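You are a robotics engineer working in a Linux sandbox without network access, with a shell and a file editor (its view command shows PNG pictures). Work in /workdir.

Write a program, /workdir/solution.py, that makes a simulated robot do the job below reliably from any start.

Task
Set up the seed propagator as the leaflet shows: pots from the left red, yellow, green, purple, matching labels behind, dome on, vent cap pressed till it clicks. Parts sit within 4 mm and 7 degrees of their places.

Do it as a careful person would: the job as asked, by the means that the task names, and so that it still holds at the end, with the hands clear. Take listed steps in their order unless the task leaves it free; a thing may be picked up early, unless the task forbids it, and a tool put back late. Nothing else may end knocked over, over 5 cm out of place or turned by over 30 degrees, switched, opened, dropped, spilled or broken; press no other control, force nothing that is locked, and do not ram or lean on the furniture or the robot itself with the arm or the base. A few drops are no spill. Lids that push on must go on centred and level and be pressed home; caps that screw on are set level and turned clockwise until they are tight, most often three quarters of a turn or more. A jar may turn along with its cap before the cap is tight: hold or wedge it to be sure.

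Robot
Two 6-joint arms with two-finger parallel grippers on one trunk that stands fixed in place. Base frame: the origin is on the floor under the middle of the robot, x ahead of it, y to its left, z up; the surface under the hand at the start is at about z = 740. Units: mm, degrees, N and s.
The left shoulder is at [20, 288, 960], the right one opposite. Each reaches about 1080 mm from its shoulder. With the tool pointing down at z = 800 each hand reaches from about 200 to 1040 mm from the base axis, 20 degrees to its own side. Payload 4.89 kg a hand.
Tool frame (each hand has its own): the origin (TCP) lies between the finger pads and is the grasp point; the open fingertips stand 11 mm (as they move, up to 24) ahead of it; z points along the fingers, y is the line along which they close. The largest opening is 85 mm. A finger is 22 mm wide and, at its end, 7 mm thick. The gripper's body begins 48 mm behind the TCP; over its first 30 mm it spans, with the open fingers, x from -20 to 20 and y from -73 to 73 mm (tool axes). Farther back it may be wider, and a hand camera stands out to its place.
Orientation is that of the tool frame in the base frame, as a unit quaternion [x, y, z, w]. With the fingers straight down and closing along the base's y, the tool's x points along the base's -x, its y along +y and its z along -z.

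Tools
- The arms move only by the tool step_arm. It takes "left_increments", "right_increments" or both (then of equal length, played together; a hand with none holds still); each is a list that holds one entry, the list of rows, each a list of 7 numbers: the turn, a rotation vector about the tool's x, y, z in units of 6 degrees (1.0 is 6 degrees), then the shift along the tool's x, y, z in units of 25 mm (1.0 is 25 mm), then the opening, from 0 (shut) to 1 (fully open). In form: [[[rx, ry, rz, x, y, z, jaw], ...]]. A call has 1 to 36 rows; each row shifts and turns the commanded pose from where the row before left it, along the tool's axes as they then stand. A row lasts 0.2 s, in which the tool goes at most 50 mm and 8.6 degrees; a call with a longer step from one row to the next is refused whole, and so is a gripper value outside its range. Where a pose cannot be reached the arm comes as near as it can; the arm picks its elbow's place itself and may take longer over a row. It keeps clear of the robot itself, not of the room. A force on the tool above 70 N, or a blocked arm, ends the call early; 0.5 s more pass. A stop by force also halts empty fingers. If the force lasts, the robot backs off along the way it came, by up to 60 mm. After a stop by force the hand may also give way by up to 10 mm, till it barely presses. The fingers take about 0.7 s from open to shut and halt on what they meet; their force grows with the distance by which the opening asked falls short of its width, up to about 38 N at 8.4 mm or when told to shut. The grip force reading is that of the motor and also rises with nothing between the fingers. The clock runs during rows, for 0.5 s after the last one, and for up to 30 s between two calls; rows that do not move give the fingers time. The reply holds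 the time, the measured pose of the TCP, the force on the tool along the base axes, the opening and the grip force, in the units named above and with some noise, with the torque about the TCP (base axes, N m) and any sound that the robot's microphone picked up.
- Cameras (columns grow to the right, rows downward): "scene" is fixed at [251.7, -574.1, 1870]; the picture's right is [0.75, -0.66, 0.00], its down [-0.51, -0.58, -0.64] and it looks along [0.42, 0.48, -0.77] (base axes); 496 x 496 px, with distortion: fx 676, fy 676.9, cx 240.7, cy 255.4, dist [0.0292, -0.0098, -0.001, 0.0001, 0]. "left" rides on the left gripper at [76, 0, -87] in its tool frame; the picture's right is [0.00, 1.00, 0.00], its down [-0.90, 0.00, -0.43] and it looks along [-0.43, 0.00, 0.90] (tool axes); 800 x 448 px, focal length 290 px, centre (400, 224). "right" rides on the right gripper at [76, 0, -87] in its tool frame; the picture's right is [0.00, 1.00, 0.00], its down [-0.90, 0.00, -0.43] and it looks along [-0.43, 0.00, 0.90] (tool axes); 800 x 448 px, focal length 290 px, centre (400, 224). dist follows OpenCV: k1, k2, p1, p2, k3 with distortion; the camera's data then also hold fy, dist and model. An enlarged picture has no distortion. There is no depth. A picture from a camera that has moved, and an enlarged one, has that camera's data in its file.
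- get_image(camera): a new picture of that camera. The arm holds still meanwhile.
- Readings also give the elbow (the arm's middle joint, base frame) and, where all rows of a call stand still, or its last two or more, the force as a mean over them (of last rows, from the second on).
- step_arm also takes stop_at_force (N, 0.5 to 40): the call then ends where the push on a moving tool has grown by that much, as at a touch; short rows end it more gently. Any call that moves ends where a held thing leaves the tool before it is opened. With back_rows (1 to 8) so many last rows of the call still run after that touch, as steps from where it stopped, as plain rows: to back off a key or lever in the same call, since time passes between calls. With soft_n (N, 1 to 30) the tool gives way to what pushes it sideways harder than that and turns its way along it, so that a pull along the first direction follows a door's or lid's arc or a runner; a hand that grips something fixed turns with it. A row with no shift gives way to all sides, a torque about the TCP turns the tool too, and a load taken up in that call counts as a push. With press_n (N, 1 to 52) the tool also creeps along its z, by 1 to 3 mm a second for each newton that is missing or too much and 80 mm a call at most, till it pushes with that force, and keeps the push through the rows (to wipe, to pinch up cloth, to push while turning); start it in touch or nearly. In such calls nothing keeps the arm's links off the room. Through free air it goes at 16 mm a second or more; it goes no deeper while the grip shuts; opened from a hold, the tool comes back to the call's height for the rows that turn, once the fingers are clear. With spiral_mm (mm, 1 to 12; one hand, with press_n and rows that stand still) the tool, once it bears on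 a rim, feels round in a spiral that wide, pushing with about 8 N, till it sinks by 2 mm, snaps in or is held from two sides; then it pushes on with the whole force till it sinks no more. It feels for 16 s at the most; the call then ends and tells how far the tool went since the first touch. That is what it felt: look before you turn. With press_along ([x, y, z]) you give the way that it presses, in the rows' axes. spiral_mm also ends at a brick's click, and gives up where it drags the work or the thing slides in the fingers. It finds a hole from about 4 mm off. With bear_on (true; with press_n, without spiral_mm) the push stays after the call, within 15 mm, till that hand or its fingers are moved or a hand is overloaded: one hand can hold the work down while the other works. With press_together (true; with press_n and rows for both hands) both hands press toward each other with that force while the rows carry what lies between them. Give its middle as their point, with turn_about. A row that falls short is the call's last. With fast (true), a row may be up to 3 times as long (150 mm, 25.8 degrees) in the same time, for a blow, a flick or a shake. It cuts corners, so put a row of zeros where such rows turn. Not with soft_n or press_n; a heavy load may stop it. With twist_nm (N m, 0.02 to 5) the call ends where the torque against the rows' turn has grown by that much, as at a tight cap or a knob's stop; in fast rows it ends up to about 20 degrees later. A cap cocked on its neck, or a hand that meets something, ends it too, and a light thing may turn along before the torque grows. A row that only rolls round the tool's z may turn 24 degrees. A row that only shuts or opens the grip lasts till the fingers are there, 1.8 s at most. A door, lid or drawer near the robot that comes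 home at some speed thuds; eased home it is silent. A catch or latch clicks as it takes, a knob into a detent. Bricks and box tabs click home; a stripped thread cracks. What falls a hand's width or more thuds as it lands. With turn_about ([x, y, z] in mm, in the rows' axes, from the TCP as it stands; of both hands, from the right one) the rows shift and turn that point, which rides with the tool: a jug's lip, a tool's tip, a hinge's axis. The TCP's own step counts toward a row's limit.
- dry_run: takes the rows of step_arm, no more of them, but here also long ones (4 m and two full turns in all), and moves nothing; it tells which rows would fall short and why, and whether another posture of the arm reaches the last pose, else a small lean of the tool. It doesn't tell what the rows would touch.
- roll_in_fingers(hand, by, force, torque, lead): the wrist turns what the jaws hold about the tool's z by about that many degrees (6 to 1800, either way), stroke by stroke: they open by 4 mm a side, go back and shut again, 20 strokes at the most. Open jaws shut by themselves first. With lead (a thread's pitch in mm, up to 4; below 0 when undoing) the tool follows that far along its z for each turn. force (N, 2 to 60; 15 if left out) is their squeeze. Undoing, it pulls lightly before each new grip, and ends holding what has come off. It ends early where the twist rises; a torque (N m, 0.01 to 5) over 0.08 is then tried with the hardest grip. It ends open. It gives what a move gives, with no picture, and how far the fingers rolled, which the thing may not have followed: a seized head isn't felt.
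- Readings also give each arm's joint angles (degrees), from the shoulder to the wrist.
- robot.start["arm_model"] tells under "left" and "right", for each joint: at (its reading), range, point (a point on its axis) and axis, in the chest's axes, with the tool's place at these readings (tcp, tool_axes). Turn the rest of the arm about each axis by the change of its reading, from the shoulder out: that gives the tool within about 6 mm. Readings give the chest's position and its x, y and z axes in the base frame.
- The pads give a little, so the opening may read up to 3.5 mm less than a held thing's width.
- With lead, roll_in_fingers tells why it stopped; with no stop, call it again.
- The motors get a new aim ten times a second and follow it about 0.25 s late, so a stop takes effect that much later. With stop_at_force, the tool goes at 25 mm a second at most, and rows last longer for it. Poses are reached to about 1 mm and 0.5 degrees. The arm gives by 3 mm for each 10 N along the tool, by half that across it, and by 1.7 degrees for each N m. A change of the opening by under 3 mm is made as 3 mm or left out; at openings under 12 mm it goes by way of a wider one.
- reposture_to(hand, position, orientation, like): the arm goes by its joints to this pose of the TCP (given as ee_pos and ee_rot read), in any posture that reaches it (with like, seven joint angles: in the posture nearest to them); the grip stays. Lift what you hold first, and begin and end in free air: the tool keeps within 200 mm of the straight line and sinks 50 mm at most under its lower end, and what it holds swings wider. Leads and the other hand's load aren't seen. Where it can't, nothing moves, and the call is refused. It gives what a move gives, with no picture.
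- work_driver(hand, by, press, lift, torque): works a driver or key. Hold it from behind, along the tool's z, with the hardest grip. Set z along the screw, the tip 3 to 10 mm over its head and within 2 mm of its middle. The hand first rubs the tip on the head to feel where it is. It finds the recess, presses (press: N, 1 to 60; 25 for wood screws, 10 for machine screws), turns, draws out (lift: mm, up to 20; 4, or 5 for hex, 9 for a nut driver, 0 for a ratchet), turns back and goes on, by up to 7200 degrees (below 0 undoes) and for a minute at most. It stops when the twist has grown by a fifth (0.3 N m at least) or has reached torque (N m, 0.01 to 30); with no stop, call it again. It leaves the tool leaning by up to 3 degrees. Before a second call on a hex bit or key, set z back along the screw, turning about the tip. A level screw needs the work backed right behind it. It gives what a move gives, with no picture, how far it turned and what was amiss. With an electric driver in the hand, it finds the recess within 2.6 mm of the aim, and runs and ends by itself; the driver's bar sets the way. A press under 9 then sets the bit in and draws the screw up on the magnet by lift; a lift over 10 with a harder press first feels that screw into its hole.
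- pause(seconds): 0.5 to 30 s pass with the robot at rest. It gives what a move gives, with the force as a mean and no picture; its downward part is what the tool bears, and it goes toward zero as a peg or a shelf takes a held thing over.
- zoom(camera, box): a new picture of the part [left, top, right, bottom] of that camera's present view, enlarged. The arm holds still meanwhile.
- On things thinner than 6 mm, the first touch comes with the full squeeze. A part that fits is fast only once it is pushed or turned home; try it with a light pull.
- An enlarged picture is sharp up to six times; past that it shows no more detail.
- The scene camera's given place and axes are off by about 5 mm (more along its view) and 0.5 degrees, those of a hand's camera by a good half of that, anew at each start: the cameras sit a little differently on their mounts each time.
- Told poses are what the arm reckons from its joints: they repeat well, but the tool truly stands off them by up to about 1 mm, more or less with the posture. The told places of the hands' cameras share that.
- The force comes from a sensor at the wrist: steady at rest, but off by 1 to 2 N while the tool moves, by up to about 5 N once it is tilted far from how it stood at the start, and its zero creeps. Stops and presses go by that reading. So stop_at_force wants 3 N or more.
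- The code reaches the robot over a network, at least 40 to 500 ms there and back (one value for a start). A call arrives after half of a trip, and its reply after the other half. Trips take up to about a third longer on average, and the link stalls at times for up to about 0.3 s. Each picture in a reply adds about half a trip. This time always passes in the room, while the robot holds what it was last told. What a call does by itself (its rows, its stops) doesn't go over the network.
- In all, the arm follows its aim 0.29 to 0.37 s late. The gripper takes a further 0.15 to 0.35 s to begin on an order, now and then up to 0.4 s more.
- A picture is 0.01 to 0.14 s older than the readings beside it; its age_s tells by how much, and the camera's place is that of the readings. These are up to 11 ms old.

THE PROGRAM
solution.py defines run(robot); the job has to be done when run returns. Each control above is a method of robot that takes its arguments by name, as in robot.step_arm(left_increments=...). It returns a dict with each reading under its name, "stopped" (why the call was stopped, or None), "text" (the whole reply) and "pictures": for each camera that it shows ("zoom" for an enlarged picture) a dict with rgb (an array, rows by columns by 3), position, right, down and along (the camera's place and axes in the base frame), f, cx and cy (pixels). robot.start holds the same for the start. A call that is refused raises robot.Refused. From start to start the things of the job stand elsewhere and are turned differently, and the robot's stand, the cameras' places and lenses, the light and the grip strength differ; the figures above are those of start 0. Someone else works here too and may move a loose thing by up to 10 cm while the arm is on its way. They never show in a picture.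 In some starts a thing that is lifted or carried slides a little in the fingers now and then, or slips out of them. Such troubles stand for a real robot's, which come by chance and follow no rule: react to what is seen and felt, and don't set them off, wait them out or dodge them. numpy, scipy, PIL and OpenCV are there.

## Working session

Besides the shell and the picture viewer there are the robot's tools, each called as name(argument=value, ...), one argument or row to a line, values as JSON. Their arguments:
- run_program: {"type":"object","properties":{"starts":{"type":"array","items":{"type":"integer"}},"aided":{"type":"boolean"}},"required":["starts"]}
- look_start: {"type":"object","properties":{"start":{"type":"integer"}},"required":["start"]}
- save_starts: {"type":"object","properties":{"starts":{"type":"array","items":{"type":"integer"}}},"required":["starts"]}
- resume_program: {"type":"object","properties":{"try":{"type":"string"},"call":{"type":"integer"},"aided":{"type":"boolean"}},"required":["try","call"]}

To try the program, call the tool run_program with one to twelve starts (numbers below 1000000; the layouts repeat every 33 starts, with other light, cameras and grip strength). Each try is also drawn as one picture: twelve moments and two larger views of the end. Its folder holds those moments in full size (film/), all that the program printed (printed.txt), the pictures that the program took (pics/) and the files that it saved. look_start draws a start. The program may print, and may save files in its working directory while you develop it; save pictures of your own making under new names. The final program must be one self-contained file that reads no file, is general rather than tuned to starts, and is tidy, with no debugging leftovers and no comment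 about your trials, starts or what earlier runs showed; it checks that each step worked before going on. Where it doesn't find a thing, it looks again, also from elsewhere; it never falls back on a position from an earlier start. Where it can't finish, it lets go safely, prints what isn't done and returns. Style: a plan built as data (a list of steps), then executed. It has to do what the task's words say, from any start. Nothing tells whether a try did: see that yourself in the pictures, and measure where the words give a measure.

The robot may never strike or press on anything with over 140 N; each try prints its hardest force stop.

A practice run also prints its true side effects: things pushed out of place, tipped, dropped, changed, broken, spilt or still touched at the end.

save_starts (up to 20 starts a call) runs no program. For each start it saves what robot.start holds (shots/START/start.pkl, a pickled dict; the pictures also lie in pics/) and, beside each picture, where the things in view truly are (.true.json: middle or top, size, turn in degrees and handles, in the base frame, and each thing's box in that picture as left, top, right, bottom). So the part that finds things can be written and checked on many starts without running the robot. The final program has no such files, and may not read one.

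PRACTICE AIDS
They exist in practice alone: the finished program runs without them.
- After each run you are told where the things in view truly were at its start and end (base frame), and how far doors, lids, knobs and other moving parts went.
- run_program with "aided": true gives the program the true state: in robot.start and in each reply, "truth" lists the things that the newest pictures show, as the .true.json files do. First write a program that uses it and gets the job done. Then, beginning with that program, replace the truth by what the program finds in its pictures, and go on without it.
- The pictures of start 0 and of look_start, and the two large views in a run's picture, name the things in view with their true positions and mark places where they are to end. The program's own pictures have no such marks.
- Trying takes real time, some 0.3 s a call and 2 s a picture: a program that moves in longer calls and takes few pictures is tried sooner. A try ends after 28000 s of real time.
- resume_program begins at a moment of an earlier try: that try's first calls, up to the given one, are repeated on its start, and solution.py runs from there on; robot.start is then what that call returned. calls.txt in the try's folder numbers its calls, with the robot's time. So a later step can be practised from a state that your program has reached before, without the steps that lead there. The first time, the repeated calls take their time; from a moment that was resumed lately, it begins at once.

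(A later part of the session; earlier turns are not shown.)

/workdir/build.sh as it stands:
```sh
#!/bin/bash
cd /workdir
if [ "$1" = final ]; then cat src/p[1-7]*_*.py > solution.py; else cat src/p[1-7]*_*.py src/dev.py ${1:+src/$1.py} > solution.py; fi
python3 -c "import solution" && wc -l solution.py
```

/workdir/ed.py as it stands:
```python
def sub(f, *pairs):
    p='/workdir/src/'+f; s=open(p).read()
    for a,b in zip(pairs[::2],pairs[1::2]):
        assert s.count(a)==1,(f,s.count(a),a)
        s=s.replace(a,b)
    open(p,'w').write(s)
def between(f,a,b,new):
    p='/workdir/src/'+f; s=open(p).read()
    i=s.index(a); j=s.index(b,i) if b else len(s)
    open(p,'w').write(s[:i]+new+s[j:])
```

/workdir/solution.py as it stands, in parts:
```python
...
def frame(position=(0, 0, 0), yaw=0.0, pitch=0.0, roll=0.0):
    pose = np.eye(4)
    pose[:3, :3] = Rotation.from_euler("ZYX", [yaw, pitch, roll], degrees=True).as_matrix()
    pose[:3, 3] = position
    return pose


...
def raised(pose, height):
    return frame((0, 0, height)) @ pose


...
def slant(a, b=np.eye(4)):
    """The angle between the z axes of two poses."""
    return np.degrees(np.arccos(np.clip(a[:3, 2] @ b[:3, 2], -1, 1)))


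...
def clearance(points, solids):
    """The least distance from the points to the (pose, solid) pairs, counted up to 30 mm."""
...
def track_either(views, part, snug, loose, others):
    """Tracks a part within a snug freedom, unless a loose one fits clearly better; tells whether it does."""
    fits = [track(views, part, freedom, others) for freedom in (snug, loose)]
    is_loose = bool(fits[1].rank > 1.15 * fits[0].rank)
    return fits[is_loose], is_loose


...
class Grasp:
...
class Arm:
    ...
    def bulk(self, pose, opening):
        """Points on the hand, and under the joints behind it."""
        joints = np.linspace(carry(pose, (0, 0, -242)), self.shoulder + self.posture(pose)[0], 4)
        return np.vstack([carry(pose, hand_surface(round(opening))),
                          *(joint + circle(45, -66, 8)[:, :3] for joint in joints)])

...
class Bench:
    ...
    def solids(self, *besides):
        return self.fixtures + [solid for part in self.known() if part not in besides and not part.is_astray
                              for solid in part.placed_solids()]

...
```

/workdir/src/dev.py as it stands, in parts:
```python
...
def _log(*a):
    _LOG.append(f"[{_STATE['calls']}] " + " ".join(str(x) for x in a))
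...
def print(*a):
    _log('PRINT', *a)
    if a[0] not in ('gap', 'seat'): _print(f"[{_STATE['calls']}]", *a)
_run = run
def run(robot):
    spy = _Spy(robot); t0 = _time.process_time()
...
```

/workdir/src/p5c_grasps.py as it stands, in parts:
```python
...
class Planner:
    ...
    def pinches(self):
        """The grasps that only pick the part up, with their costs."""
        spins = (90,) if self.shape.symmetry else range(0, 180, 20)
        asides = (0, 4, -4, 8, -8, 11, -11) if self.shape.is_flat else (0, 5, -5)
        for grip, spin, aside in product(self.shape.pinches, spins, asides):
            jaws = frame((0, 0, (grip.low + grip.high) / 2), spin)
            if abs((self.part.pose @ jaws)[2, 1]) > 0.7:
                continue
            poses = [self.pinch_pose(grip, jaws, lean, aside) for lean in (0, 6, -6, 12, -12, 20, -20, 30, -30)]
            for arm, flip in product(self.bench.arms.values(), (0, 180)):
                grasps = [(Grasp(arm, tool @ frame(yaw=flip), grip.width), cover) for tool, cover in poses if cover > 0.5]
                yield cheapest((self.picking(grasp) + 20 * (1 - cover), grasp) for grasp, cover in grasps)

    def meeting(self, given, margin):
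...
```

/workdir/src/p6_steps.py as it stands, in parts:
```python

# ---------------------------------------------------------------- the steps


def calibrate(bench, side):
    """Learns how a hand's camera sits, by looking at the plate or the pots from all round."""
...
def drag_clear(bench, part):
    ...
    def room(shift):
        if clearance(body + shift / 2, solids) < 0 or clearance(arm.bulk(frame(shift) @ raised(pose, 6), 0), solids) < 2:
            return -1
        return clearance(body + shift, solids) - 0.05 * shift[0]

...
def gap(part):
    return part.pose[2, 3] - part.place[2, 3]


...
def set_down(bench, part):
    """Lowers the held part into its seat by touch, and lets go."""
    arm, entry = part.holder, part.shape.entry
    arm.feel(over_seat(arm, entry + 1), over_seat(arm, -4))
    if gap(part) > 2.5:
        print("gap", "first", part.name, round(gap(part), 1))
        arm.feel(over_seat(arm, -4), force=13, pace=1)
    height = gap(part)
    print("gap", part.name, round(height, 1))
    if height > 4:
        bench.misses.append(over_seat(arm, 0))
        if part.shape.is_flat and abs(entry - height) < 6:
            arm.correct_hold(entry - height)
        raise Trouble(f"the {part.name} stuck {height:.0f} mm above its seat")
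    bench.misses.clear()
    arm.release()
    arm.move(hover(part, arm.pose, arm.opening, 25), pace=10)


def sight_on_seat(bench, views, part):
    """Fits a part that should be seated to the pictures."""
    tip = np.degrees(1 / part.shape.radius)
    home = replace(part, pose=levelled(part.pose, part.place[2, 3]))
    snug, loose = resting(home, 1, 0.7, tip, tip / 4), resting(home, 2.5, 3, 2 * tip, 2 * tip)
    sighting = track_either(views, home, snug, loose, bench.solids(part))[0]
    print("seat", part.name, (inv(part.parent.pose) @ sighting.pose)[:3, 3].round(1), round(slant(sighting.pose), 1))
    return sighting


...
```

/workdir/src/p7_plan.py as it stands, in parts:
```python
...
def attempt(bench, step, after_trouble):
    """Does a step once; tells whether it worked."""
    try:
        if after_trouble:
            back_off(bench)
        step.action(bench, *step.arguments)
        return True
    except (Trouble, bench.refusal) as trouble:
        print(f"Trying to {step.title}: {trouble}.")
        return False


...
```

```bash
cd /workdir && grep -l "Traceback\|Error" runs/0[12]*/printed.txt; cat src/p1_geometry.py; sed -n 95,135p src/p3_vision.py
```

```text
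"""Sets up the seed propagator: pot plate, pots, labels, dome and vent cap.

Each part is known by its shape and is found by fitting that shape to the edges in the
hand cameras' pictures. Lengths are in mm, angles in degrees and forces in N. A pose is
a 4 x 4 matrix in the base frame; a part's own frame sits in the middle of its underside.
"""
from collections import Counter
from dataclasses import dataclass, replace
from functools import lru_cache
from itertools import product

import cv2
import numpy as np
from numpy.linalg import inv, norm
from scipy.ndimage import gaussian_filter1d
from scipy.spatial.transform import Rotation


# ---------------------------------------------------------------- frames and solids

def frame(position=(0, 0, 0), yaw=0.0, pitch=0.0, roll=0.0):
    pose = np.eye(4)
    pose[:3, :3] = Rotation.from_euler("ZYX", [yaw, pitch, roll], degrees=True).as_matrix()
    pose[:3, 3] = position
    return pose


def nudge(change):
    """The pose(s) for a shift and a rotation vector, given as six numbers."""
    change = np.asarray(change, float)
    pose = np.tile(np.eye(4), change.shape[:-1] + (1, 1))
    pose[..., :3, :3] = Rotation.from_rotvec(change[..., 3:], degrees=True).as_matrix()
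    pose[..., :3, 3] = change[..., :3]
    return pose


def raised(pose, height):
    return frame((0, 0, height)) @ pose


def carry(pose, points):
    return np.asarray(points, float) @ pose[:3, :3].T + pose[:3, 3]


def carry_edges(pose, edges):
    return np.hstack([carry(pose, edges[:, :3]), edges[:, 3:] @ pose[:3, :3].T])


def turn_between(a, b):
    """The rotation vector that takes pose a to pose b, in a's axes."""
    return Rotation.from_matrix(a[:3, :3].T @ b[:3, :3]).as_rotvec(degrees=True)


def heading(pose):
    return np.degrees(np.arctan2(pose[1, 0], pose[0, 0]))


def levelled(pose, height):
    return frame((*pose[:2, 3], height), heading(pose))


def slant(a, b=np.eye(4)):
    """The angle between the z axes of two poses."""
    return np.degrees(np.arccos(np.clip(a[:3, 2] @ b[:3, 2], -1, 1)))


def wrap(angle, period=360.0):
    return (angle + period / 2) % period - period / 2


@dataclass
class Solid:
    """A box or an upright cylinder in the frame of its owner."""
    centre: np.ndarray
    half: np.ndarray
    is_round: bool = False
    is_clear: bool = False

    def distance(self, points):
        offset = points - self.centre
        excess = np.abs(offset) - self.half
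        if self.is_round:
            excess = np.c_[norm(offset[:, :2], axis=1) - self.half[0], excess[:, 2]]
        return norm(np.maximum(excess, 0), axis=1) + np.minimum(excess.max(axis=1), 0)

    def hides(self, eye, points):
        """Which of the points have this solid between them and the eye."""
        start, ray, half = eye - self.centre, points - eye + 1e-9, self.half - 0.3
        near, far = np.sort([(-half - start) / ray, (half - start) / ray], axis=0)
        if self.is_round:
            square = (ray[:, :2] ** 2).sum(axis=1)
            middle = -(ray[:, :2] @ start[:2]) / square
            chord = np.sqrt(np.maximum(
                middle ** 2 - (start[:2] @ start[:2] - half[0] ** 2) / square, 0))
            near[:, 0], far[:, 0] = middle - chord, middle + chord
        enter, leave = near.max(axis=1), far.min(axis=1)
        return (enter < leave) & (leave > 0) & (enter < 1)

    def surface(self, spacing):
        axes = [np.linspace(-1, 1, int(np.ceil(2 * h / spacing)) + 1) for h in self.half]
        grid = np.stack(np.meshgrid(*axes), axis=-1).reshape(-1, 3)
        grid = grid[np.abs(grid).max(axis=1) == 1]
        if self.is_round:
            grid[:, :2] /= np.maximum(norm(grid[:, :2], axis=1, keepdims=True), 1)
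        return self.centre + grid * self.half


def box(half_x, half_y, bottom, top, x=0.0, y=0.0, is_clear=False):
    return Solid(np.array([x, y, (bottom + top) / 2]),
                 np.array([half_x, half_y, (top - bottom) / 2]), is_clear=is_clear)


def cylinder(radius, bottom, top):
    return Solid(np.array([0, 0, (bottom + top) / 2]),
                 np.array([radius, radius, (top - bottom) / 2]), is_round=True)


def line(start, end, count):
    """Edge samples: each row is a point and the edge's direction there."""
    start, span = np.array(start, float), np.subtract(end, start)
    along = (np.arange(count)[:, None] + 0.7) / (count + 0.4)
    return np.hstack([start + along * span, np.tile(span / norm(span), (count, 1))])


def rectangle(half_x, half_y, z, counts, x=0.0, y=0.0):
    return np.vstack(
        [line((x - half_x, y + s * half_y, z), (x + half_x, y + s * half_y, z), counts[0])
         for s in (-1, 1)]
        + [line((x + s * half_x, y - half_y, z), (x + s * half_x, y + half_y, z), counts[1])
           for s in (-1, 1)])


def circle(radius, z, count, x=0.0, y=0.0):
    angle = np.linspace(0, 2 * np.pi, count, endpoint=False)
    cos, sin, zero = np.cos(angle), np.sin(angle), np.zeros(count)
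    return np.c_[x + radius * cos, y + radius * sin, z + zero, -sin, cos, zero]


def uprights(half_x, half_y, bottom, top, count):
    return np.vstack([line((sx * half_x, sy * half_y, bottom), (sx * half_x, sy * half_y, top), count)
                      for sx in (-1, 1) for sy in (-1, 1)])


def clearance(points, solids):
    """The least distance from the points to the (pose, solid) pairs, counted up to 30 mm."""
    least = 30.0
    for pose, solid in solids:
        local = carry(inv(pose), points)
        near = local[(np.abs(local - solid.centre) < solid.half + least).all(axis=1)]
        least = solid.distance(near).min(initial=least)
        if least <= 0:
            break
    return least


def robust_fit(misfit, values, softness, trust):
    """Makes misfit(values) small, heeding outliers little; each value has a unit prior."""
    for _ in range(5):
        errors = misfit(values)
        slopes = np.array([misfit(values + 1e-3 * unit) - errors for unit in np.eye(len(values))]) / 1e-3
        weighted = slopes * trust / (1 + (errors / softness) ** 2)
        values = values - np.linalg.solve(weighted @ slopes.T + np.eye(len(values)),
                                          weighted @ errors + values)
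    return values

        row = (y * self.focal + float(self.centre[1] + 0.5)).astype(np.int32)
        inside = (column > 0) & (column < self.size[0]) & (row > 0) & (row < self.size[1])
        index = (row * int(self.size[0]) + column) * inside
        if directions is not None:
            way = local[:, :3, :3] @ directions.T.astype(np.float32)
            angle = np.arctan2(way[:, 1] - y * way[:, 2], way[:, 0] - x * way[:, 2])
            bins = (angle * (EDGE_BINS / np.pi) + EDGE_BINS + 0.5).astype(np.int32) % EDGE_BINS
            index = index + bins * int(self.size.prod())
        return (maps.ravel()[index] * inside).mean(axis=1)

    def blobs(self, colour, points):
        """How much each point looks like the middle of a small thing of that colour."""
        likeness = self.colour_map(colour, 0)
        near, wide = (cv2.blur(likeness, (int(size * self.scale(points.mean(axis=0))) + 1,) * 2) for size in (16, 110))
        pixels = np.clip(self.project(points), 0, self.size - 1).astype(int)
        return (near - 0.8 * wide)[pixels[:, 1], pixels[:, 0]]

    def colour_match(self, part, skin, poses, slack):
        if part.colour is None or len(skin) == 0:
            return np.ones(len(poses))
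        match = self._look_up(self.colour_map(part.colour, slack), skin, poses)
        if part.shape.is_flat:
            match = np.minimum(match + 0.7 * np.abs(poses[:, 2, 1]) * self._look_up(self.glare, skin, poses), 1)
            rays = poses[:, :3, 3] - self.camera[:3, 3]
            match *= np.clip(5 * np.abs((rays * poses[:, :3, 1]).sum(axis=1)) / norm(rays, axis=1), 0.3, 1)
        else:
            poses = poses @ frame(part.shape.centre)
            poses[:, :3, :3] = self.camera[:3, :3]
        if part.shape.halo is not None:
            match *= 1 - 0.8 * self._look_up(self.colour_map(part.colour, 0), part.shape.halo, poses)
        return match

    def match(self, part, edges, skin, poses, slack):
        """How well the picture bears out each of the poses."""
        strength = self._look_up(self.edge_maps(slack), edges[:, :3], poses, edges[:, 3:])
        return strength * np.clip(self.colour_match(part, skin, poses, slack) / 0.65, 0.2, 1)

    def profiles(self, edges, steps):
        """The colours across each edge sample, with its pixel and its normal."""
        pixels = self.project(edges[:, :3])
        along = self.project(edges[:, :3] + 0.1 * edges[:, 3:]) - pixels
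```

```bash
cd /workdir && python3 - <<'E'
from ed import *
sub('p6_steps.py','''        print("gap", "first", part.name, round(gap(part), 1))
''','','''    print("gap", part.name, round(height, 1))
''','','''    sighting = track_either(views, home, snug, loose, bench.solids(part))[0]
    print("seat", part.name, (inv(part.parent.pose) @ sighting.pose)[:3, 3].round(1), round(slant(sighting.pose), 1))
    return sighting
''','''    return track_either(views, home, snug, loose, bench.solids(part))[0]
''','''# ---------------------------------------------------------------- the steps


''','''# ---------------------------------------------------------------- the steps

''')
sub('p7_plan.py','''    except (Trouble, bench.refusal) as trouble:''','''    except (Trouble, bench.refusal, ValueError) as trouble:''')
sub('dev.py','''_run = run
''','''_sos = sight_on_seat
def sight_on_seat(bench, views, part):
    s = _sos(bench, views, part); _log('seat', part.name, (inv(part.parent.pose) @ s.pose)[:3, 3].round(1), round(slant(s.pose), 1)); return s
_run = run
''')
import glob,re
fs=sorted(glob.glob('src/p[1-7]*_*.py'))
for i,f in enumerate(fs):
    t=open(f).read().strip('\n')+'\n'
    open(f,'w').write(('\n\n' if i else '')+t)
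E
./build.sh final; python3 -m pyflakes solution.py 2>&1 | head; python3 -m pycodestyle --max-line-length=125 solution.py 2>&1 | head; awk 'length>120{print FILENAME": "FNR": "length}' solution.py; grep -n -B3 -A2 "^# -----" solution.py | head -80; grep -n "print(" solution.py
python3 - <<'E'
import ast,re
src=open('/workdir/solution.py').read(); t=ast.parse(src)
names=set()
for n in ast.walk(t):
    if isinstance(n,(ast.FunctionDef,ast.ClassDef)): names.add(n.name)
for n in t.body:
    if isinstance(n,ast.Assign):
        for x in ast.walk(n.targets[0]):
            if isinstance(x,ast.Name): names.add(x.id)
print('unused',[n for n in names if len(re.findall(r'\b'+n+r'\b',src))<2])
E
```

```text
1857 solution.py
python3.13: No module named pyflakes
python3.13: No module named pycodestyle
solution.py: 1391: 122
solution.py: 1528: 121
16-from scipy.spatial.transform import Rotation
17-
18-
19:# ---------------------------------------------------------------- frames and solids
20-
21-def frame(position=(0, 0, 0), yaw=0.0, pitch=0.0, roll=0.0):
--
164-    return values
165-
166-
167:# ---------------------------------------------------------------- the parts
168-
169-@dataclass(eq=False)
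--
338-    return {part.name: part for part in parts}
339-
340-
341:# ---------------------------------------------------------------- seeing
342-
343-EDGE_BINS = 8
--
810-    return *unpack(values), np.quantile(np.abs(misfit(values)), 0.7)
811-
812-
813:# ---------------------------------------------------------------- the arms
814-
815-DOWN = frame(pitch=180)    # fingers straight down, closing along y, the camera toward the robot
--
1005-        return View(reply["pictures"]["zoom"], self.mount, fingers)
1006-
1007-
1008:# ---------------------------------------------------------------- the bench
1009-
1010-# Spots of the table that are looked at in turn: the side, x, y and the camera's distance.
--
1269-        return sighting.is_sure
1270-
1271-
1272:# ---------------------------------------------------------------- choosing grasps
1273-
1274-MEETING = (620, 0, 1000)    # where one hand passes a part to the other
--
1428-        return best
1429-
1430-
1431:# ---------------------------------------------------------------- the steps
1432-
1433-def calibrate(bench, side):
--
1801-        bench.park(arm)
1802-
1803-
1804:# ---------------------------------------------------------------- the plan
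1805-
1806-@dataclass(eq=False)
1838:        print(f"Trying to {step.title}: {trouble}.")
1857:        print("Not done:", "; ".join(step.title for step in pending))
unused ['run']
```

```bash
cd /workdir && python3 - <<'E'
from ed import *
sub('p5c_grasps.py','''                grasps = [(Grasp(arm, tool @ frame(yaw=flip), grip.width), cover) for tool, cover in poses if cover > 0.5]
''','''                grasps = [(Grasp(arm, tool @ frame(yaw=flip), grip.width), cover)
                          for tool, cover in poses if cover > 0.5]
''')
sub('p6_steps.py','''        if clearance(body + shift / 2, solids) < 0 or clearance(arm.bulk(frame(shift) @ raised(pose, 6), 0), solids) < 2:
''','''        hand = arm.bulk(frame(shift) @ raised(pose, 6), 0)
        if clearance(body + shift / 2, solids) < 0 or clearance(hand, solids) < 2:
''')
E
./build.sh final; cp solution.py tmp/final_v1.py
```

```text
1859 solution.py
```

run_program(
  starts=[195,196,197,198,199,200,201,202,203,204,205,206],
)

```text
start 195: the program ran to its end; ended at 646 s after 282 calls; force stops 0; side effects: none; picture: runs/026_start195/film.png
truly, at the start (base frame, mm): stoneware trough middle [852.0, 90.0, 766.0], turned -90.0 degrees; pot plate middle [862.0, 336.0, 769.0], turned -1.0 degrees; clear dome middle [864.0, 464.0, 798.0], turned -1.0 degrees; red seedling pot middle [842.0, -213.0, 778.0], turned -90.0 degrees; tomato label middle [907.0, -127.0, 773.0], turned -90.0 degrees; yellow seedling pot middle [773.0, -108.0, 778.0], turned -100.0 degrees; pepper label middle [949.0, -213.0, 773.0], turned -90.0 degrees; green seedling pot middle [842.0, -127.0, 778.0], turned -90.0 degrees; basil label middle [907.0, -213.0, 773.0], turned -90.0 degrees; purple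 seedling pot middle [746.0, -213.0, 778.0], turned 107.0 degrees; eggplant label middle [949.0, -127.0, 773.0], turned -90.0 degrees; vent cap middle [995.0, -170.0, 760.0], turned -90.0 degrees; seedling board middle [867.0, -170.0, 753.0], turned -90.0 degrees; yellow t-shirt middle [1037.0, -385.0, 746.0], its own corners (two of the hem, then the upper outer ends) [[871.0, -509.0, 742.0], [1203.0, -509.0, 742.0], [1105.0, -406.0, 745.0], [968.0, -401.0, 745.0]], the middle of its top edge [1037.0, -485.0, 746.0], 51% lying open; dome board middle [863.0, 400.0, 746.0], turned -91.0 degrees
truly, at the end (base frame, mm): stoneware trough middle [852.0, 90.0, 766.0], turned -90.0 degrees; pot plate middle [853.0, 90.0, 795.0], turned -90.0 degrees; clear dome middle [853.0, 89.0, 828.0], turned -90.0 degrees; red seedling pot middle [842.0, 200.0, 775.0], turned -20.0 degrees; tomato label middle [883.0, 201.0, 800.0], turned -89.0 degrees; yellow seedling pot middle [843.0, 135.0, 775.0], turned -110.0 degrees; pepper label middle [884.0, 135.0, 800.0], turned -90.0 degrees; green seedling pot middle [843.0, 45.0, 775.0], turned -6.0 degrees; basil label middle [884.0, 45.0, 800.0], turned -89.0 degrees; purple seedling pot middle [843.0, -21.0, 775.0], turned 47.0 degrees; eggplant label middle [884.0, -21.0, 800.0], turned -91.0 degrees; vent cap middle [853.0, 90.0, 877.0], turned -80.0 degrees

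start 196: the program ran to its end; ended at 520 s after 267 calls; force stops 0; side effects: none; picture: runs/026_start196/film.png
truly, at the start (base frame, mm): stoneware trough middle [802.0, 140.0, 766.0], turned -90.0 degrees; pot plate middle [817.0, 376.0, 769.0], turned 0.0 degrees; clear dome middle [817.0, 504.0, 798.0], turned 0.0 degrees; red seedling pot middle [792.0, -163.0, 778.0], turned -90.0 degrees; tomato label middle [857.0, -77.0, 773.0], turned -90.0 degrees; yellow seedling pot middle [705.0, -77.0, 778.0], turned -90.0 degrees; pepper label middle [899.0, -163.0, 773.0], turned -90.0 degrees; green seedling pot middle [792.0, -77.0, 778.0], turned -90.0 degrees; basil label middle [857.0, -163.0, 773.0], turned -90.0 degrees; purple seedling pot middle [705.0, -163.0, 778.0], turned -90.0 degrees; eggplant label middle [899.0, -77.0, 773.0], turned -90.0 degrees; vent cap middle [945.0, -120.0, 760.0], turned -90.0 degrees; dome board middle [817.0, 440.0, 746.0], turned -90.0 degrees; seedling board middle [817.0, -120.0, 753.0], turned -90.0 degrees; propagator leaflet middle [1082.0, 140.0, 873.0], turned -90.0 degrees
truly, at the end (base frame, mm): stoneware trough middle [802.0, 140.0, 766.0], turned -90.0 degrees; pot plate middle [803.0, 140.0, 795.0], turned -90.0 degrees; clear dome middle [801.0, 140.0, 828.0], turned -90.0 degrees; red seedling pot middle [793.0, 251.0, 775.0], turned -10.0 degrees; tomato label middle [833.0, 251.0, 800.0], turned -89.0 degrees; yellow seedling pot middle [793.0, 184.0, 775.0], turned -100.0 degrees; pepper label middle [834.0, 185.0, 800.0], turned -90.0 degrees; green seedling pot middle [793.0, 94.0, 775.0], turned -20.0 degrees; basil label middle [833.0, 95.0, 800.0], turned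 -89.0 degrees; purple seedling pot middle [792.0, 29.0, 775.0], turned -110.0 degrees; eggplant label middle [834.0, 29.0, 800.0], turned -89.0 degrees; vent cap middle [801.0, 140.0, 876.0], turned -70.0 degrees

start 197: the program ran to its end; ended at 586 s after 281 calls; force stops 0; side effects: none; picture: runs/026_start197/film.png
truly, at the start (base frame, mm): stoneware trough middle [802.0, 140.0, 766.0], turned -90.0 degrees; pot plate middle [817.0, 376.0, 769.0], turned 0.0 degrees; clear dome middle [817.0, 504.0, 798.0], turned 0.0 degrees; red seedling pot middle [792.0, -163.0, 778.0], turned -90.0 degrees; tomato label middle [857.0, -77.0, 773.0], turned -90.0 degrees; yellow seedling pot middle [705.0, -77.0, 778.0], turned -90.0 degrees; pepper label middle [899.0, -163.0, 773.0], turned -90.0 degrees; green seedling pot middle [792.0, -77.0, 778.0], turned -90.0 degrees; basil label middle [857.0, -163.0, 773.0], turned -90.0 degrees; purple seedling pot middle [705.0, -163.0, 778.0], turned -90.0 degrees; eggplant label middle [899.0, -77.0, 773.0], turned -90.0 degrees; vent cap middle [945.0, -120.0, 760.0], turned -90.0 degrees; seedling board middle [817.0, -120.0, 753.0], turned -90.0 degrees; dome board middle [817.0, 440.0, 746.0], turned -90.0 degrees
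truly, at the end (base frame, mm): stoneware trough middle [802.0, 140.0, 766.0], turned -90.0 degrees; pot plate middle [803.0, 140.0, 795.0], turned -90.0 degrees; clear dome middle [802.0, 139.0, 828.0], turned -90.0 degrees; red seedling pot middle [793.0, 251.0, 775.0], turned 70.0 degrees; tomato label middle [834.0, 251.0, 800.0], turned -89.0 degrees; yellow seedling pot middle [793.0, 185.0, 775.0], turned -100.0 degrees; pepper label middle [834.0, 185.0, 800.0], turned -88.0 degrees; green seedling pot middle [792.0, 95.0, 775.0], turned -20.0 degrees; basil label middle [834.0, 95.0, 800.0], turned -90.0 degrees; purple seedling pot middle [793.0, 29.0, 775.0], turned -110.0 degrees; eggplant label middle [833.0, 29.0, 800.0], turned -91.0 degrees; vent cap middle [802.0, 139.0, 876.0], turned -72.0 degrees

start 198: the program ran to its end; ended at 561 s after 278 calls; force stops 0; side effects: none; picture: runs/026_start198/film.png
truly, at the start (base frame, mm): stoneware trough middle [886.0, 82.0, 766.0], turned -87.0 degrees; pot plate middle [817.0, 326.0, 769.0], turned 0.0 degrees; clear dome middle [817.0, 454.0, 798.0], turned 0.0 degrees; red seedling pot middle [792.0, -213.0, 778.0], turned -90.0 degrees; tomato label middle [857.0, -127.0, 773.0], turned -90.0 degrees; yellow seedling pot middle [705.0, -127.0, 778.0], turned -90.0 degrees; pepper label middle [899.0, -213.0, 773.0], turned -90.0 degrees; green seedling pot middle [783.0, -134.0, 778.0], turned 88.0 degrees; basil label middle [857.0, -213.0, 773.0], turned -90.0 degrees; purple seedling pot middle [705.0, -213.0, 778.0], turned -90.0 degrees; eggplant label middle [899.0, -127.0, 773.0], turned -90.0 degrees; vent cap middle [945.0, -170.0, 760.0], turned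 -90.0 degrees; seedling board middle [817.0, -170.0, 753.0], turned -90.0 degrees; dome board middle [817.0, 390.0, 746.0], turned -90.0 degrees; yellow t-shirt middle [987.0, -385.0, 746.0], its own corners (two of the hem, then the upper outer ends) [[821.0, -509.0, 742.0], [1153.0, -509.0, 742.0], [1055.0, -406.0, 745.0], [918.0, -401.0, 745.0]], the middle of its top edge [987.0, -485.0, 746.0], 51% lying open
truly, at the end (base frame, mm): stoneware trough middle [886.0, 82.0, 766.0], turned -87.0 degrees; pot plate middle [887.0, 82.0, 795.0], turned -87.0 degrees; clear dome middle [886.0, 82.0, 828.0], turned -88.0 degrees; red seedling pot middle [873.0, 192.0, 775.0], turned -18.0 degrees; tomato label middle [913.0, 194.0, 800.0], turned -87.0 degrees; yellow seedling pot middle [875.0, 126.0, 775.0], turned -98.0 degrees; pepper label middle [916.0, 128.0, 800.0], turned -87.0 degrees; green seedling pot middle [880.0, 37.0, 775.0], turned 121.0 degrees; basil label middle [920.0, 39.0, 800.0], turned -88.0 degrees; purple seedling pot middle [883.0, -30.0, 775.0], turned -97.0 degrees; eggplant label middle [924.0, -27.0, 800.0], turned -87.0 degrees; vent cap middle [886.0, 82.0, 877.0], turned -77.0 degrees; dome board middle [817.0, 390.0, 746.0], turned -90.0 degrees

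start 199: the program ran to its end; ended at 648 s after 278 calls; force stops 0; side effects: none; picture: runs/026_start199/film.png
truly, at the start (base frame, mm): stoneware trough middle [802.0, 90.0, 766.0], turned -90.0 degrees; pot plate middle [817.0, 326.0, 769.0], turned 0.0 degrees; clear dome middle [817.0, 454.0, 798.0], turned 0.0 degrees; red seedling pot middle [791.0, -212.0, 778.0], turned -88.0 degrees; tomato label middle [852.0, -123.0, 773.0], turned -88.0 degrees; yellow seedling pot middle [700.0, -129.0, 778.0], turned -88.0 degrees; pepper label middle [898.0, -207.0, 773.0], turned -88.0 degrees; green seedling pot middle [787.0, -126.0, 778.0], turned -88.0 degrees; basil label middle [856.0, -209.0, 773.0], turned -88.0 degrees; purple seedling pot middle [704.0, -215.0, 778.0], turned -88.0 degrees; eggplant label middle [894.0, -121.0, 773.0], turned -88.0 degrees; vent cap middle [942.0, -162.0, 760.0], turned -88.0 degrees; dome board middle [817.0, 390.0, 746.0], turned -90.0 degrees; seedling board middle [814.0, -168.0, 753.0], turned -88.0 degrees
truly, at the end (base frame, mm): stoneware trough middle [802.0, 90.0, 766.0], turned -90.0 degrees; pot plate middle [803.0, 89.0, 795.0], turned -90.0 degrees; clear dome middle [803.0, 89.0, 828.0], turned -90.0 degrees; red seedling pot middle [793.0, 200.0, 775.0], turned -58.0 degrees; tomato label middle [834.0, 200.0, 800.0], turned -91.0 degrees; yellow seedling pot middle [793.0, 134.0, 775.0], turned -98.0 degrees; pepper label middle [834.0, 134.0, 800.0], turned -90.0 degrees; green seedling pot middle [793.0, 45.0, 775.0], turned -58.0 degrees; basil label middle [834.0, 44.0, 800.0], turned -89.0 degrees; purple seedling pot middle [793.0, -22.0, 775.0], turned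 -48.0 degrees; eggplant label middle [834.0, -22.0, 800.0], turned -90.0 degrees; vent cap middle [803.0, 89.0, 876.0], turned -67.0 degrees; laundry lamp switch middle [590.0, 716.0, 1101.0], turned to 12.0 degrees (shut -12.0, open 12.0); dome board middle [817.0, 390.0, 746.0], turned -90.0 degrees
truly, parts that move: laundry lamp switch turns from -12 (shut) to 12 (open) degrees: 12 at the start, 12 to 12 on the way, 12 at the end

start 200: the program ran to its end; ended at 543 s after 270 calls; force stops 0; side effects: none; picture: runs/026_start200/film.png
truly, at the start (base frame, mm): stoneware trough middle [802.0, 240.0, 766.0], turned -90.0 degrees; pot plate middle [817.0, 476.0, 769.0], turned 0.0 degrees; clear dome middle [797.0, 669.0, 798.0], turned -29.0 degrees; red seedling pot middle [792.0, -63.0, 778.0], turned -90.0 degrees; tomato label middle [857.0, 23.0, 773.0], turned -90.0 degrees; yellow seedling pot middle [705.0, 23.0, 778.0], turned -90.0 degrees; pepper label middle [899.0, -63.0, 773.0], turned -90.0 degrees; green seedling pot middle [792.0, 23.0, 778.0], turned -90.0 degrees; basil label middle [857.0, -63.0, 773.0], turned -90.0 degrees; purple seedling pot middle [705.0, -63.0, 778.0], turned -90.0 degrees; eggplant label middle [899.0, 23.0, 773.0], turned -90.0 degrees; vent cap middle [945.0, -20.0, 760.0], turned -90.0 degrees; dome board middle [817.0, 540.0, 746.0], turned -90.0 degrees; seedling board middle [817.0, -20.0, 753.0], turned -90.0 degrees
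truly, at the end (base frame, mm): stoneware trough middle [802.0, 240.0, 766.0], turned -90.0 degrees; pot plate middle [802.0, 239.0, 795.0], turned -90.0 degrees; clear dome middle [801.0, 239.0, 828.0], turned -90.0 degrees; red seedling pot middle [794.0, 350.0, 775.0], turned -20.0 degrees; tomato label middle [834.0, 350.0, 800.0], turned -90.0 degrees; yellow seedling pot middle [793.0, 285.0, 775.0], turned -110.0 degrees; pepper label middle [833.0, 284.0, 800.0], turned -89.0 degrees; green seedling pot middle [792.0, 194.0, 775.0], turned -31.0 degrees; basil label middle [833.0, 194.0, 800.0], turned -90.0 degrees; purple seedling pot middle [791.0, 127.0, 775.0], turned -112.0 degrees; eggplant label middle [833.0, 128.0, 800.0], turned -91.0 degrees; vent cap middle [801.0, 239.0, 876.0], turned -71.0 degrees

start 201: the program ran to its end; ended at 558 s after 276 calls; force stops 0; side effects: none; picture: runs/026_start201/film.png
truly, at the start (base frame, mm): stoneware trough middle [802.0, 140.0, 766.0], turned -90.0 degrees; pot plate middle [817.0, 376.0, 769.0], turned 0.0 degrees; clear dome middle [826.0, 498.0, 798.0], turned -178.0 degrees; red seedling pot middle [792.0, -163.0, 778.0], turned -90.0 degrees; tomato label middle [857.0, -77.0, 773.0], turned -90.0 degrees; yellow seedling pot middle [705.0, -77.0, 778.0], turned -90.0 degrees; pepper label middle [899.0, -163.0, 773.0], turned -90.0 degrees; green seedling pot middle [792.0, -77.0, 778.0], turned -90.0 degrees; basil label middle [857.0, -163.0, 773.0], turned -90.0 degrees; purple seedling pot middle [681.0, -150.0, 778.0], turned -99.0 degrees; eggplant label middle [899.0, -77.0, 773.0], turned -90.0 degrees; vent cap middle [945.0, -120.0, 760.0], turned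 -90.0 degrees; dome board middle [817.0, 440.0, 746.0], turned -90.0 degrees; seedling board middle [817.0, -120.0, 753.0], turned -90.0 degrees
truly, at the end (base frame, mm): stoneware trough middle [802.0, 140.0, 766.0], turned -90.0 degrees; pot plate middle [803.0, 140.0, 795.0], turned -90.0 degrees; clear dome middle [803.0, 139.0, 828.0], turned 90.0 degrees; red seedling pot middle [793.0, 251.0, 775.0], turned 70.0 degrees; tomato label middle [834.0, 251.0, 800.0], turned -90.0 degrees; yellow seedling pot middle [793.0, 184.0, 775.0], turned -110.0 degrees; pepper label middle [834.0, 185.0, 800.0], turned -91.0 degrees; green seedling pot middle [793.0, 95.0, 775.0], turned -20.0 degrees; basil label middle [834.0, 95.0, 800.0], turned -90.0 degrees; purple seedling pot middle [793.0, 29.0, 775.0], turned -119.0 degrees; eggplant label middle [834.0, 29.0, 800.0], turned -88.0 degrees; vent cap middle [803.0, 139.0, 877.0], turned -71.0 degrees

start 202: the program ran to its end; ended at 534 s after 273 calls; force stops 0; side effects: none; picture: runs/026_start202/film.png
truly, at the start (base frame, mm): stoneware trough middle [802.0, 140.0, 766.0], turned -90.0 degrees; pot plate middle [817.0, 376.0, 769.0], turned 0.0 degrees; clear dome middle [817.0, 504.0, 798.0], turned 0.0 degrees; red seedling pot middle [779.0, -175.0, 778.0], turned -118.0 degrees; tomato label middle [857.0, -77.0, 773.0], turned -90.0 degrees; yellow seedling pot middle [705.0, -77.0, 778.0], turned -90.0 degrees; pepper label middle [899.0, -163.0, 773.0], turned -90.0 degrees; green seedling pot middle [792.0, -77.0, 778.0], turned -90.0 degrees; basil label middle [857.0, -163.0, 773.0], turned -90.0 degrees; purple seedling pot middle [705.0, -163.0,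 778.0], turned -90.0 degrees; eggplant label middle [899.0, -77.0, 773.0], turned -90.0 degrees; vent cap middle [945.0, -120.0, 760.0], turned -90.0 degrees; seedling board middle [817.0, -120.0, 753.0], turned -90.0 degrees; dome board middle [817.0, 440.0, 746.0], turned -90.0 degrees
truly, at the end (base frame, mm): stoneware trough middle [802.0, 140.0, 766.0], turned -90.0 degrees; pot plate middle [803.0, 139.0, 795.0], turned -90.0 degrees; clear dome middle [802.0, 139.0, 828.0], turned -90.0 degrees; red seedling pot middle [793.0, 250.0, 775.0], turned 42.0 degrees; tomato label middle [834.0, 250.0, 800.0], turned -90.0 degrees; yellow seedling pot middle [793.0, 184.0, 775.0], turned -100.0 degrees; pepper label middle [834.0, 184.0, 800.0], turned -91.0 degrees; green seedling pot middle [793.0, 94.0, 775.0], turned -20.0 degrees; basil label middle [834.0, 95.0, 800.0], turned -90.0 degrees; purple seedling pot middle [793.0, 28.0, 775.0], turned -110.0 degrees; eggplant label middle [834.0, 29.0, 800.0], turned -91.0 degrees; vent cap middle [802.0, 139.0, 876.0], turned -70.0 degrees

start 203: the program ran to its end; ended at 584 s after 270 calls; force stops 0; side effects: none; picture: runs/026_start203/film.png
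truly, at the start (base frame, mm): stoneware trough middle [802.0, 240.0, 766.0], turned -90.0 degrees; pot plate middle [817.0, 476.0, 769.0], turned 0.0 degrees; clear dome middle [817.0, 604.0, 798.0], turned 0.0 degrees; red seedling pot middle [792.0, -63.0, 778.0], turned -90.0 degrees; tomato label middle [857.0, 23.0, 773.0], turned -90.0 degrees; yellow seedling pot middle [705.0, 23.0, 778.0], turned -90.0 degrees; pepper label middle [899.0, -63.0, 773.0], turned -90.0 degrees; green seedling pot middle [792.0, 23.0, 778.0], turned -90.0 degrees; basil label middle [857.0, -63.0, 773.0], turned -90.0 degrees; purple seedling pot middle [705.0, -63.0, 778.0], turned -90.0 degrees; eggplant label middle [899.0, 23.0, 773.0], turned -90.0 degrees; vent cap middle [934.0, -25.0, 760.0], turned -91.0 degrees; seedling board middle [817.0, -20.0, 753.0], turned -90.0 degrees
truly, at the end (base frame, mm): stoneware trough middle [802.0, 240.0, 766.0], turned -90.0 degrees; pot plate middle [803.0, 240.0, 795.0], turned -90.0 degrees; clear dome middle [802.0, 240.0, 828.0], turned -90.0 degrees; red seedling pot middle [793.0, 351.0, 775.0], turned -21.0 degrees; tomato label middle [834.0, 351.0, 800.0], turned -91.0 degrees; yellow seedling pot middle [792.0, 285.0, 775.0], turned -110.0 degrees; pepper label middle [834.0, 285.0, 800.0], turned -90.0 degrees; green seedling pot middle [793.0, 195.0, 775.0], turned -30.0 degrees; basil label middle [833.0, 195.0, 800.0], turned -91.0 degrees; purple seedling pot middle [792.0, 129.0, 775.0], turned -110.0 degrees; eggplant label middle [833.0, 129.0, 800.0], turned -89.0 degrees; vent cap middle [802.0, 240.0, 876.0], turned -81.0 degrees

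start 204: the program ran to its end; ended at 553 s after 285 calls; force stops 0; side effects: none; picture: runs/026_start204/film.png
truly, at the start (base frame, mm): stoneware trough middle [802.0, 140.0, 766.0], turned -90.0 degrees; pot plate middle [817.0, 376.0, 769.0], turned 0.0 degrees; clear dome middle [817.0, 504.0, 798.0], turned 0.0 degrees; red seedling pot middle [792.0, -163.0, 778.0], turned -90.0 degrees; tomato label middle [857.0, -77.0, 773.0], turned -90.0 degrees; yellow seedling pot middle [705.0, -77.0, 778.0], turned -90.0 degrees; pepper label middle [899.0, -163.0, 773.0], turned -90.0 degrees; green seedling pot middle [792.0, -77.0, 778.0], turned -90.0 degrees; basil label middle [857.0, -163.0, 773.0], turned -90.0 degrees; purple seedling pot middle [705.0, -163.0, 778.0], turned -90.0 degrees; eggplant label middle [899.0, -77.0, 773.0], turned -90.0 degrees; vent cap middle [945.0, -120.0, 760.0], turned -90.0 degrees; seedling board middle [817.0, -120.0, 753.0], turned -90.0 degrees
truly, at the end (base frame, mm): stoneware trough middle [802.0, 140.0, 766.0], turned -90.0 degrees; pot plate middle [802.0, 140.0, 795.0], turned -90.0 degrees; clear dome middle [801.0, 140.0, 828.0], turned -90.0 degrees; red seedling pot middle [792.0, 251.0, 775.0], turned 70.0 degrees; tomato label middle [833.0, 251.0, 800.0], turned -90.0 degrees; yellow seedling pot middle [792.0, 185.0, 775.0], turned -100.0 degrees; pepper label middle [833.0, 185.0, 800.0], turned -90.0 degrees; green seedling pot middle [791.0, 95.0, 775.0], turned -20.0 degrees; basil label middle [832.0, 95.0, 800.0], turned -89.0 degrees; purple seedling pot middle [792.0, 29.0, 775.0], turned -111.0 degrees; eggplant label middle [832.0, 29.0, 800.0], turned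 -89.0 degrees; vent cap middle [801.0, 140.0, 876.0], turned -71.0 degrees

start 205: the program ran to its end; ended at 628 s after 277 calls; force stops 0; side effects: none; picture: runs/026_start205/film.png
truly, at the start (base frame, mm): stoneware trough middle [852.0, 40.0, 766.0], turned -90.0 degrees; pot plate middle [867.0, 276.0, 769.0], turned 0.0 degrees; clear dome middle [867.0, 404.0, 798.0], turned 0.0 degrees; red seedling pot middle [842.0, -263.0, 778.0], turned -90.0 degrees; tomato label middle [907.0, -177.0, 773.0], turned -90.0 degrees; yellow seedling pot middle [755.0, -177.0, 778.0], turned -90.0 degrees; pepper label middle [949.0, -263.0, 773.0], turned -90.0 degrees; green seedling pot middle [830.0, -186.0, 778.0], turned 162.0 degrees; basil label middle [907.0, -263.0, 773.0], turned -90.0 degrees; purple seedling pot middle [755.0, -263.0, 778.0], turned -90.0 degrees; eggplant label middle [949.0, -177.0, 773.0], turned -90.0 degrees; vent cap middle [995.0, -220.0, 760.0], turned -90.0 degrees
truly, at the end (base frame, mm): stoneware trough middle [852.0, 40.0, 766.0], turned -90.0 degrees; pot plate middle [852.0, 40.0, 795.0], turned -90.0 degrees; clear dome middle [851.0, 39.0, 828.0], turned -90.0 degrees; red seedling pot middle [842.0, 150.0, 775.0], turned -55.0 degrees; tomato label middle [884.0, 151.0, 800.0], turned -90.0 degrees; yellow seedling pot middle [843.0, 85.0, 775.0], turned -100.0 degrees; pepper label middle [884.0, 85.0, 800.0], turned -90.0 degrees; green seedling pot middle [843.0, -4.0, 775.0], turned -168.0 degrees; basil label middle [883.0, -5.0, 800.0], turned -91.0 degrees; purple seedling pot middle [842.0, -71.0, 775.0], turned -140.0 degrees; eggplant label middle [883.0, -71.0,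 800.0], turned -89.0 degrees; vent cap middle [851.0, 39.0, 876.0], turned -81.0 degrees

start 206: the program ran to its end; ended at 561 s after 280 calls; force stops 0; side effects: none; picture: runs/026_start206/film.png
truly, at the start (base frame, mm): stoneware trough middle [802.0, 140.0, 766.0], turned -90.0 degrees; pot plate middle [805.0, 388.0, 769.0], turned -1.0 degrees; clear dome middle [822.0, 544.0, 798.0], turned 3.0 degrees; red seedling pot middle [780.0, -171.0, 778.0], turned -171.0 degrees; tomato label middle [852.0, -67.0, 773.0], turned -88.0 degrees; yellow seedling pot middle [700.0, -72.0, 778.0], turned -88.0 degrees; pepper label middle [897.0, -152.0, 773.0], turned -88.0 degrees; green seedling pot middle [777.0, -74.0, 778.0], turned 129.0 degrees; basil label middle [855.0, -153.0, 773.0], turned -88.0 degrees; purple seedling pot middle [703.0, -158.0, 778.0], turned -88.0 degrees; eggplant label middle [894.0, -66.0, 773.0], turned -88.0 degrees; vent cap middle [941.0, -107.0, 760.0], turned -88.0 degrees; dome board middle [817.0, 440.0, 746.0], turned -90.0 degrees
truly, at the end (base frame, mm): stoneware trough middle [802.0, 140.0, 766.0], turned -90.0 degrees; pot plate middle [802.0, 139.0, 795.0], turned -90.0 degrees; clear dome middle [802.0, 139.0, 828.0], turned -90.0 degrees; red seedling pot middle [792.0, 250.0, 775.0], turned -11.0 degrees; tomato label middle [833.0, 250.0, 800.0], turned -89.0 degrees; yellow seedling pot middle [793.0, 184.0, 775.0], turned -98.0 degrees; pepper label middle [833.0, 184.0, 800.0], turned -90.0 degrees; green seedling pot middle [792.0, 94.0, 775.0], turned -161.0 degrees; basil label middle [833.0, 95.0, 800.0], turned -91.0 degrees; purple seedling pot middle [793.0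, 27.0, 775.0], turned -108.0 degrees; eggplant label middle [834.0, 28.0, 800.0], turned -89.0 degrees; vent cap middle [802.0, 139.0, 876.0], turned -69.0 degrees
```

```bash
cd /workdir; ls runs/026_start195; for d in runs/026_*; do echo $d: $(cat $d/printed.txt | tr '\n' ' ' | cut -c1-300); done; tail -8 runs/026_start195/calls.txt | cut -c1-250; grep -c "snap" runs/026_*/calls.txt
```

```text
calls.txt
film
film.png
pics
printed.txt
solution.py
runs/026_start195:
runs/026_start196:
runs/026_start197:
runs/026_start198:
runs/026_start199:
runs/026_start200:
runs/026_start201:
runs/026_start202:
runs/026_start203:
runs/026_start204:
runs/026_start205:
runs/026_start206:
275 628.4 s step_arm
276 628.6 s zoom
277 631.6 s step_arm
278 635.0 s step_arm
279 637.9 s step_arm
280 640.5 s step_arm
281 640.7 s zoom
282 645.8 s step_arm
runs/026_start195/calls.txt:0
runs/026_start196/calls.txt:0
runs/026_start197/calls.txt:0
runs/026_start198/calls.txt:0
runs/026_start199/calls.txt:0
runs/026_start200/calls.txt:0
runs/026_start201/calls.txt:0
runs/026_start202/calls.txt:0
runs/026_start203/calls.txt:0
runs/026_start204/calls.txt:0
runs/026_start205/calls.txt:0
runs/026_start206/calls.txt:0
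```

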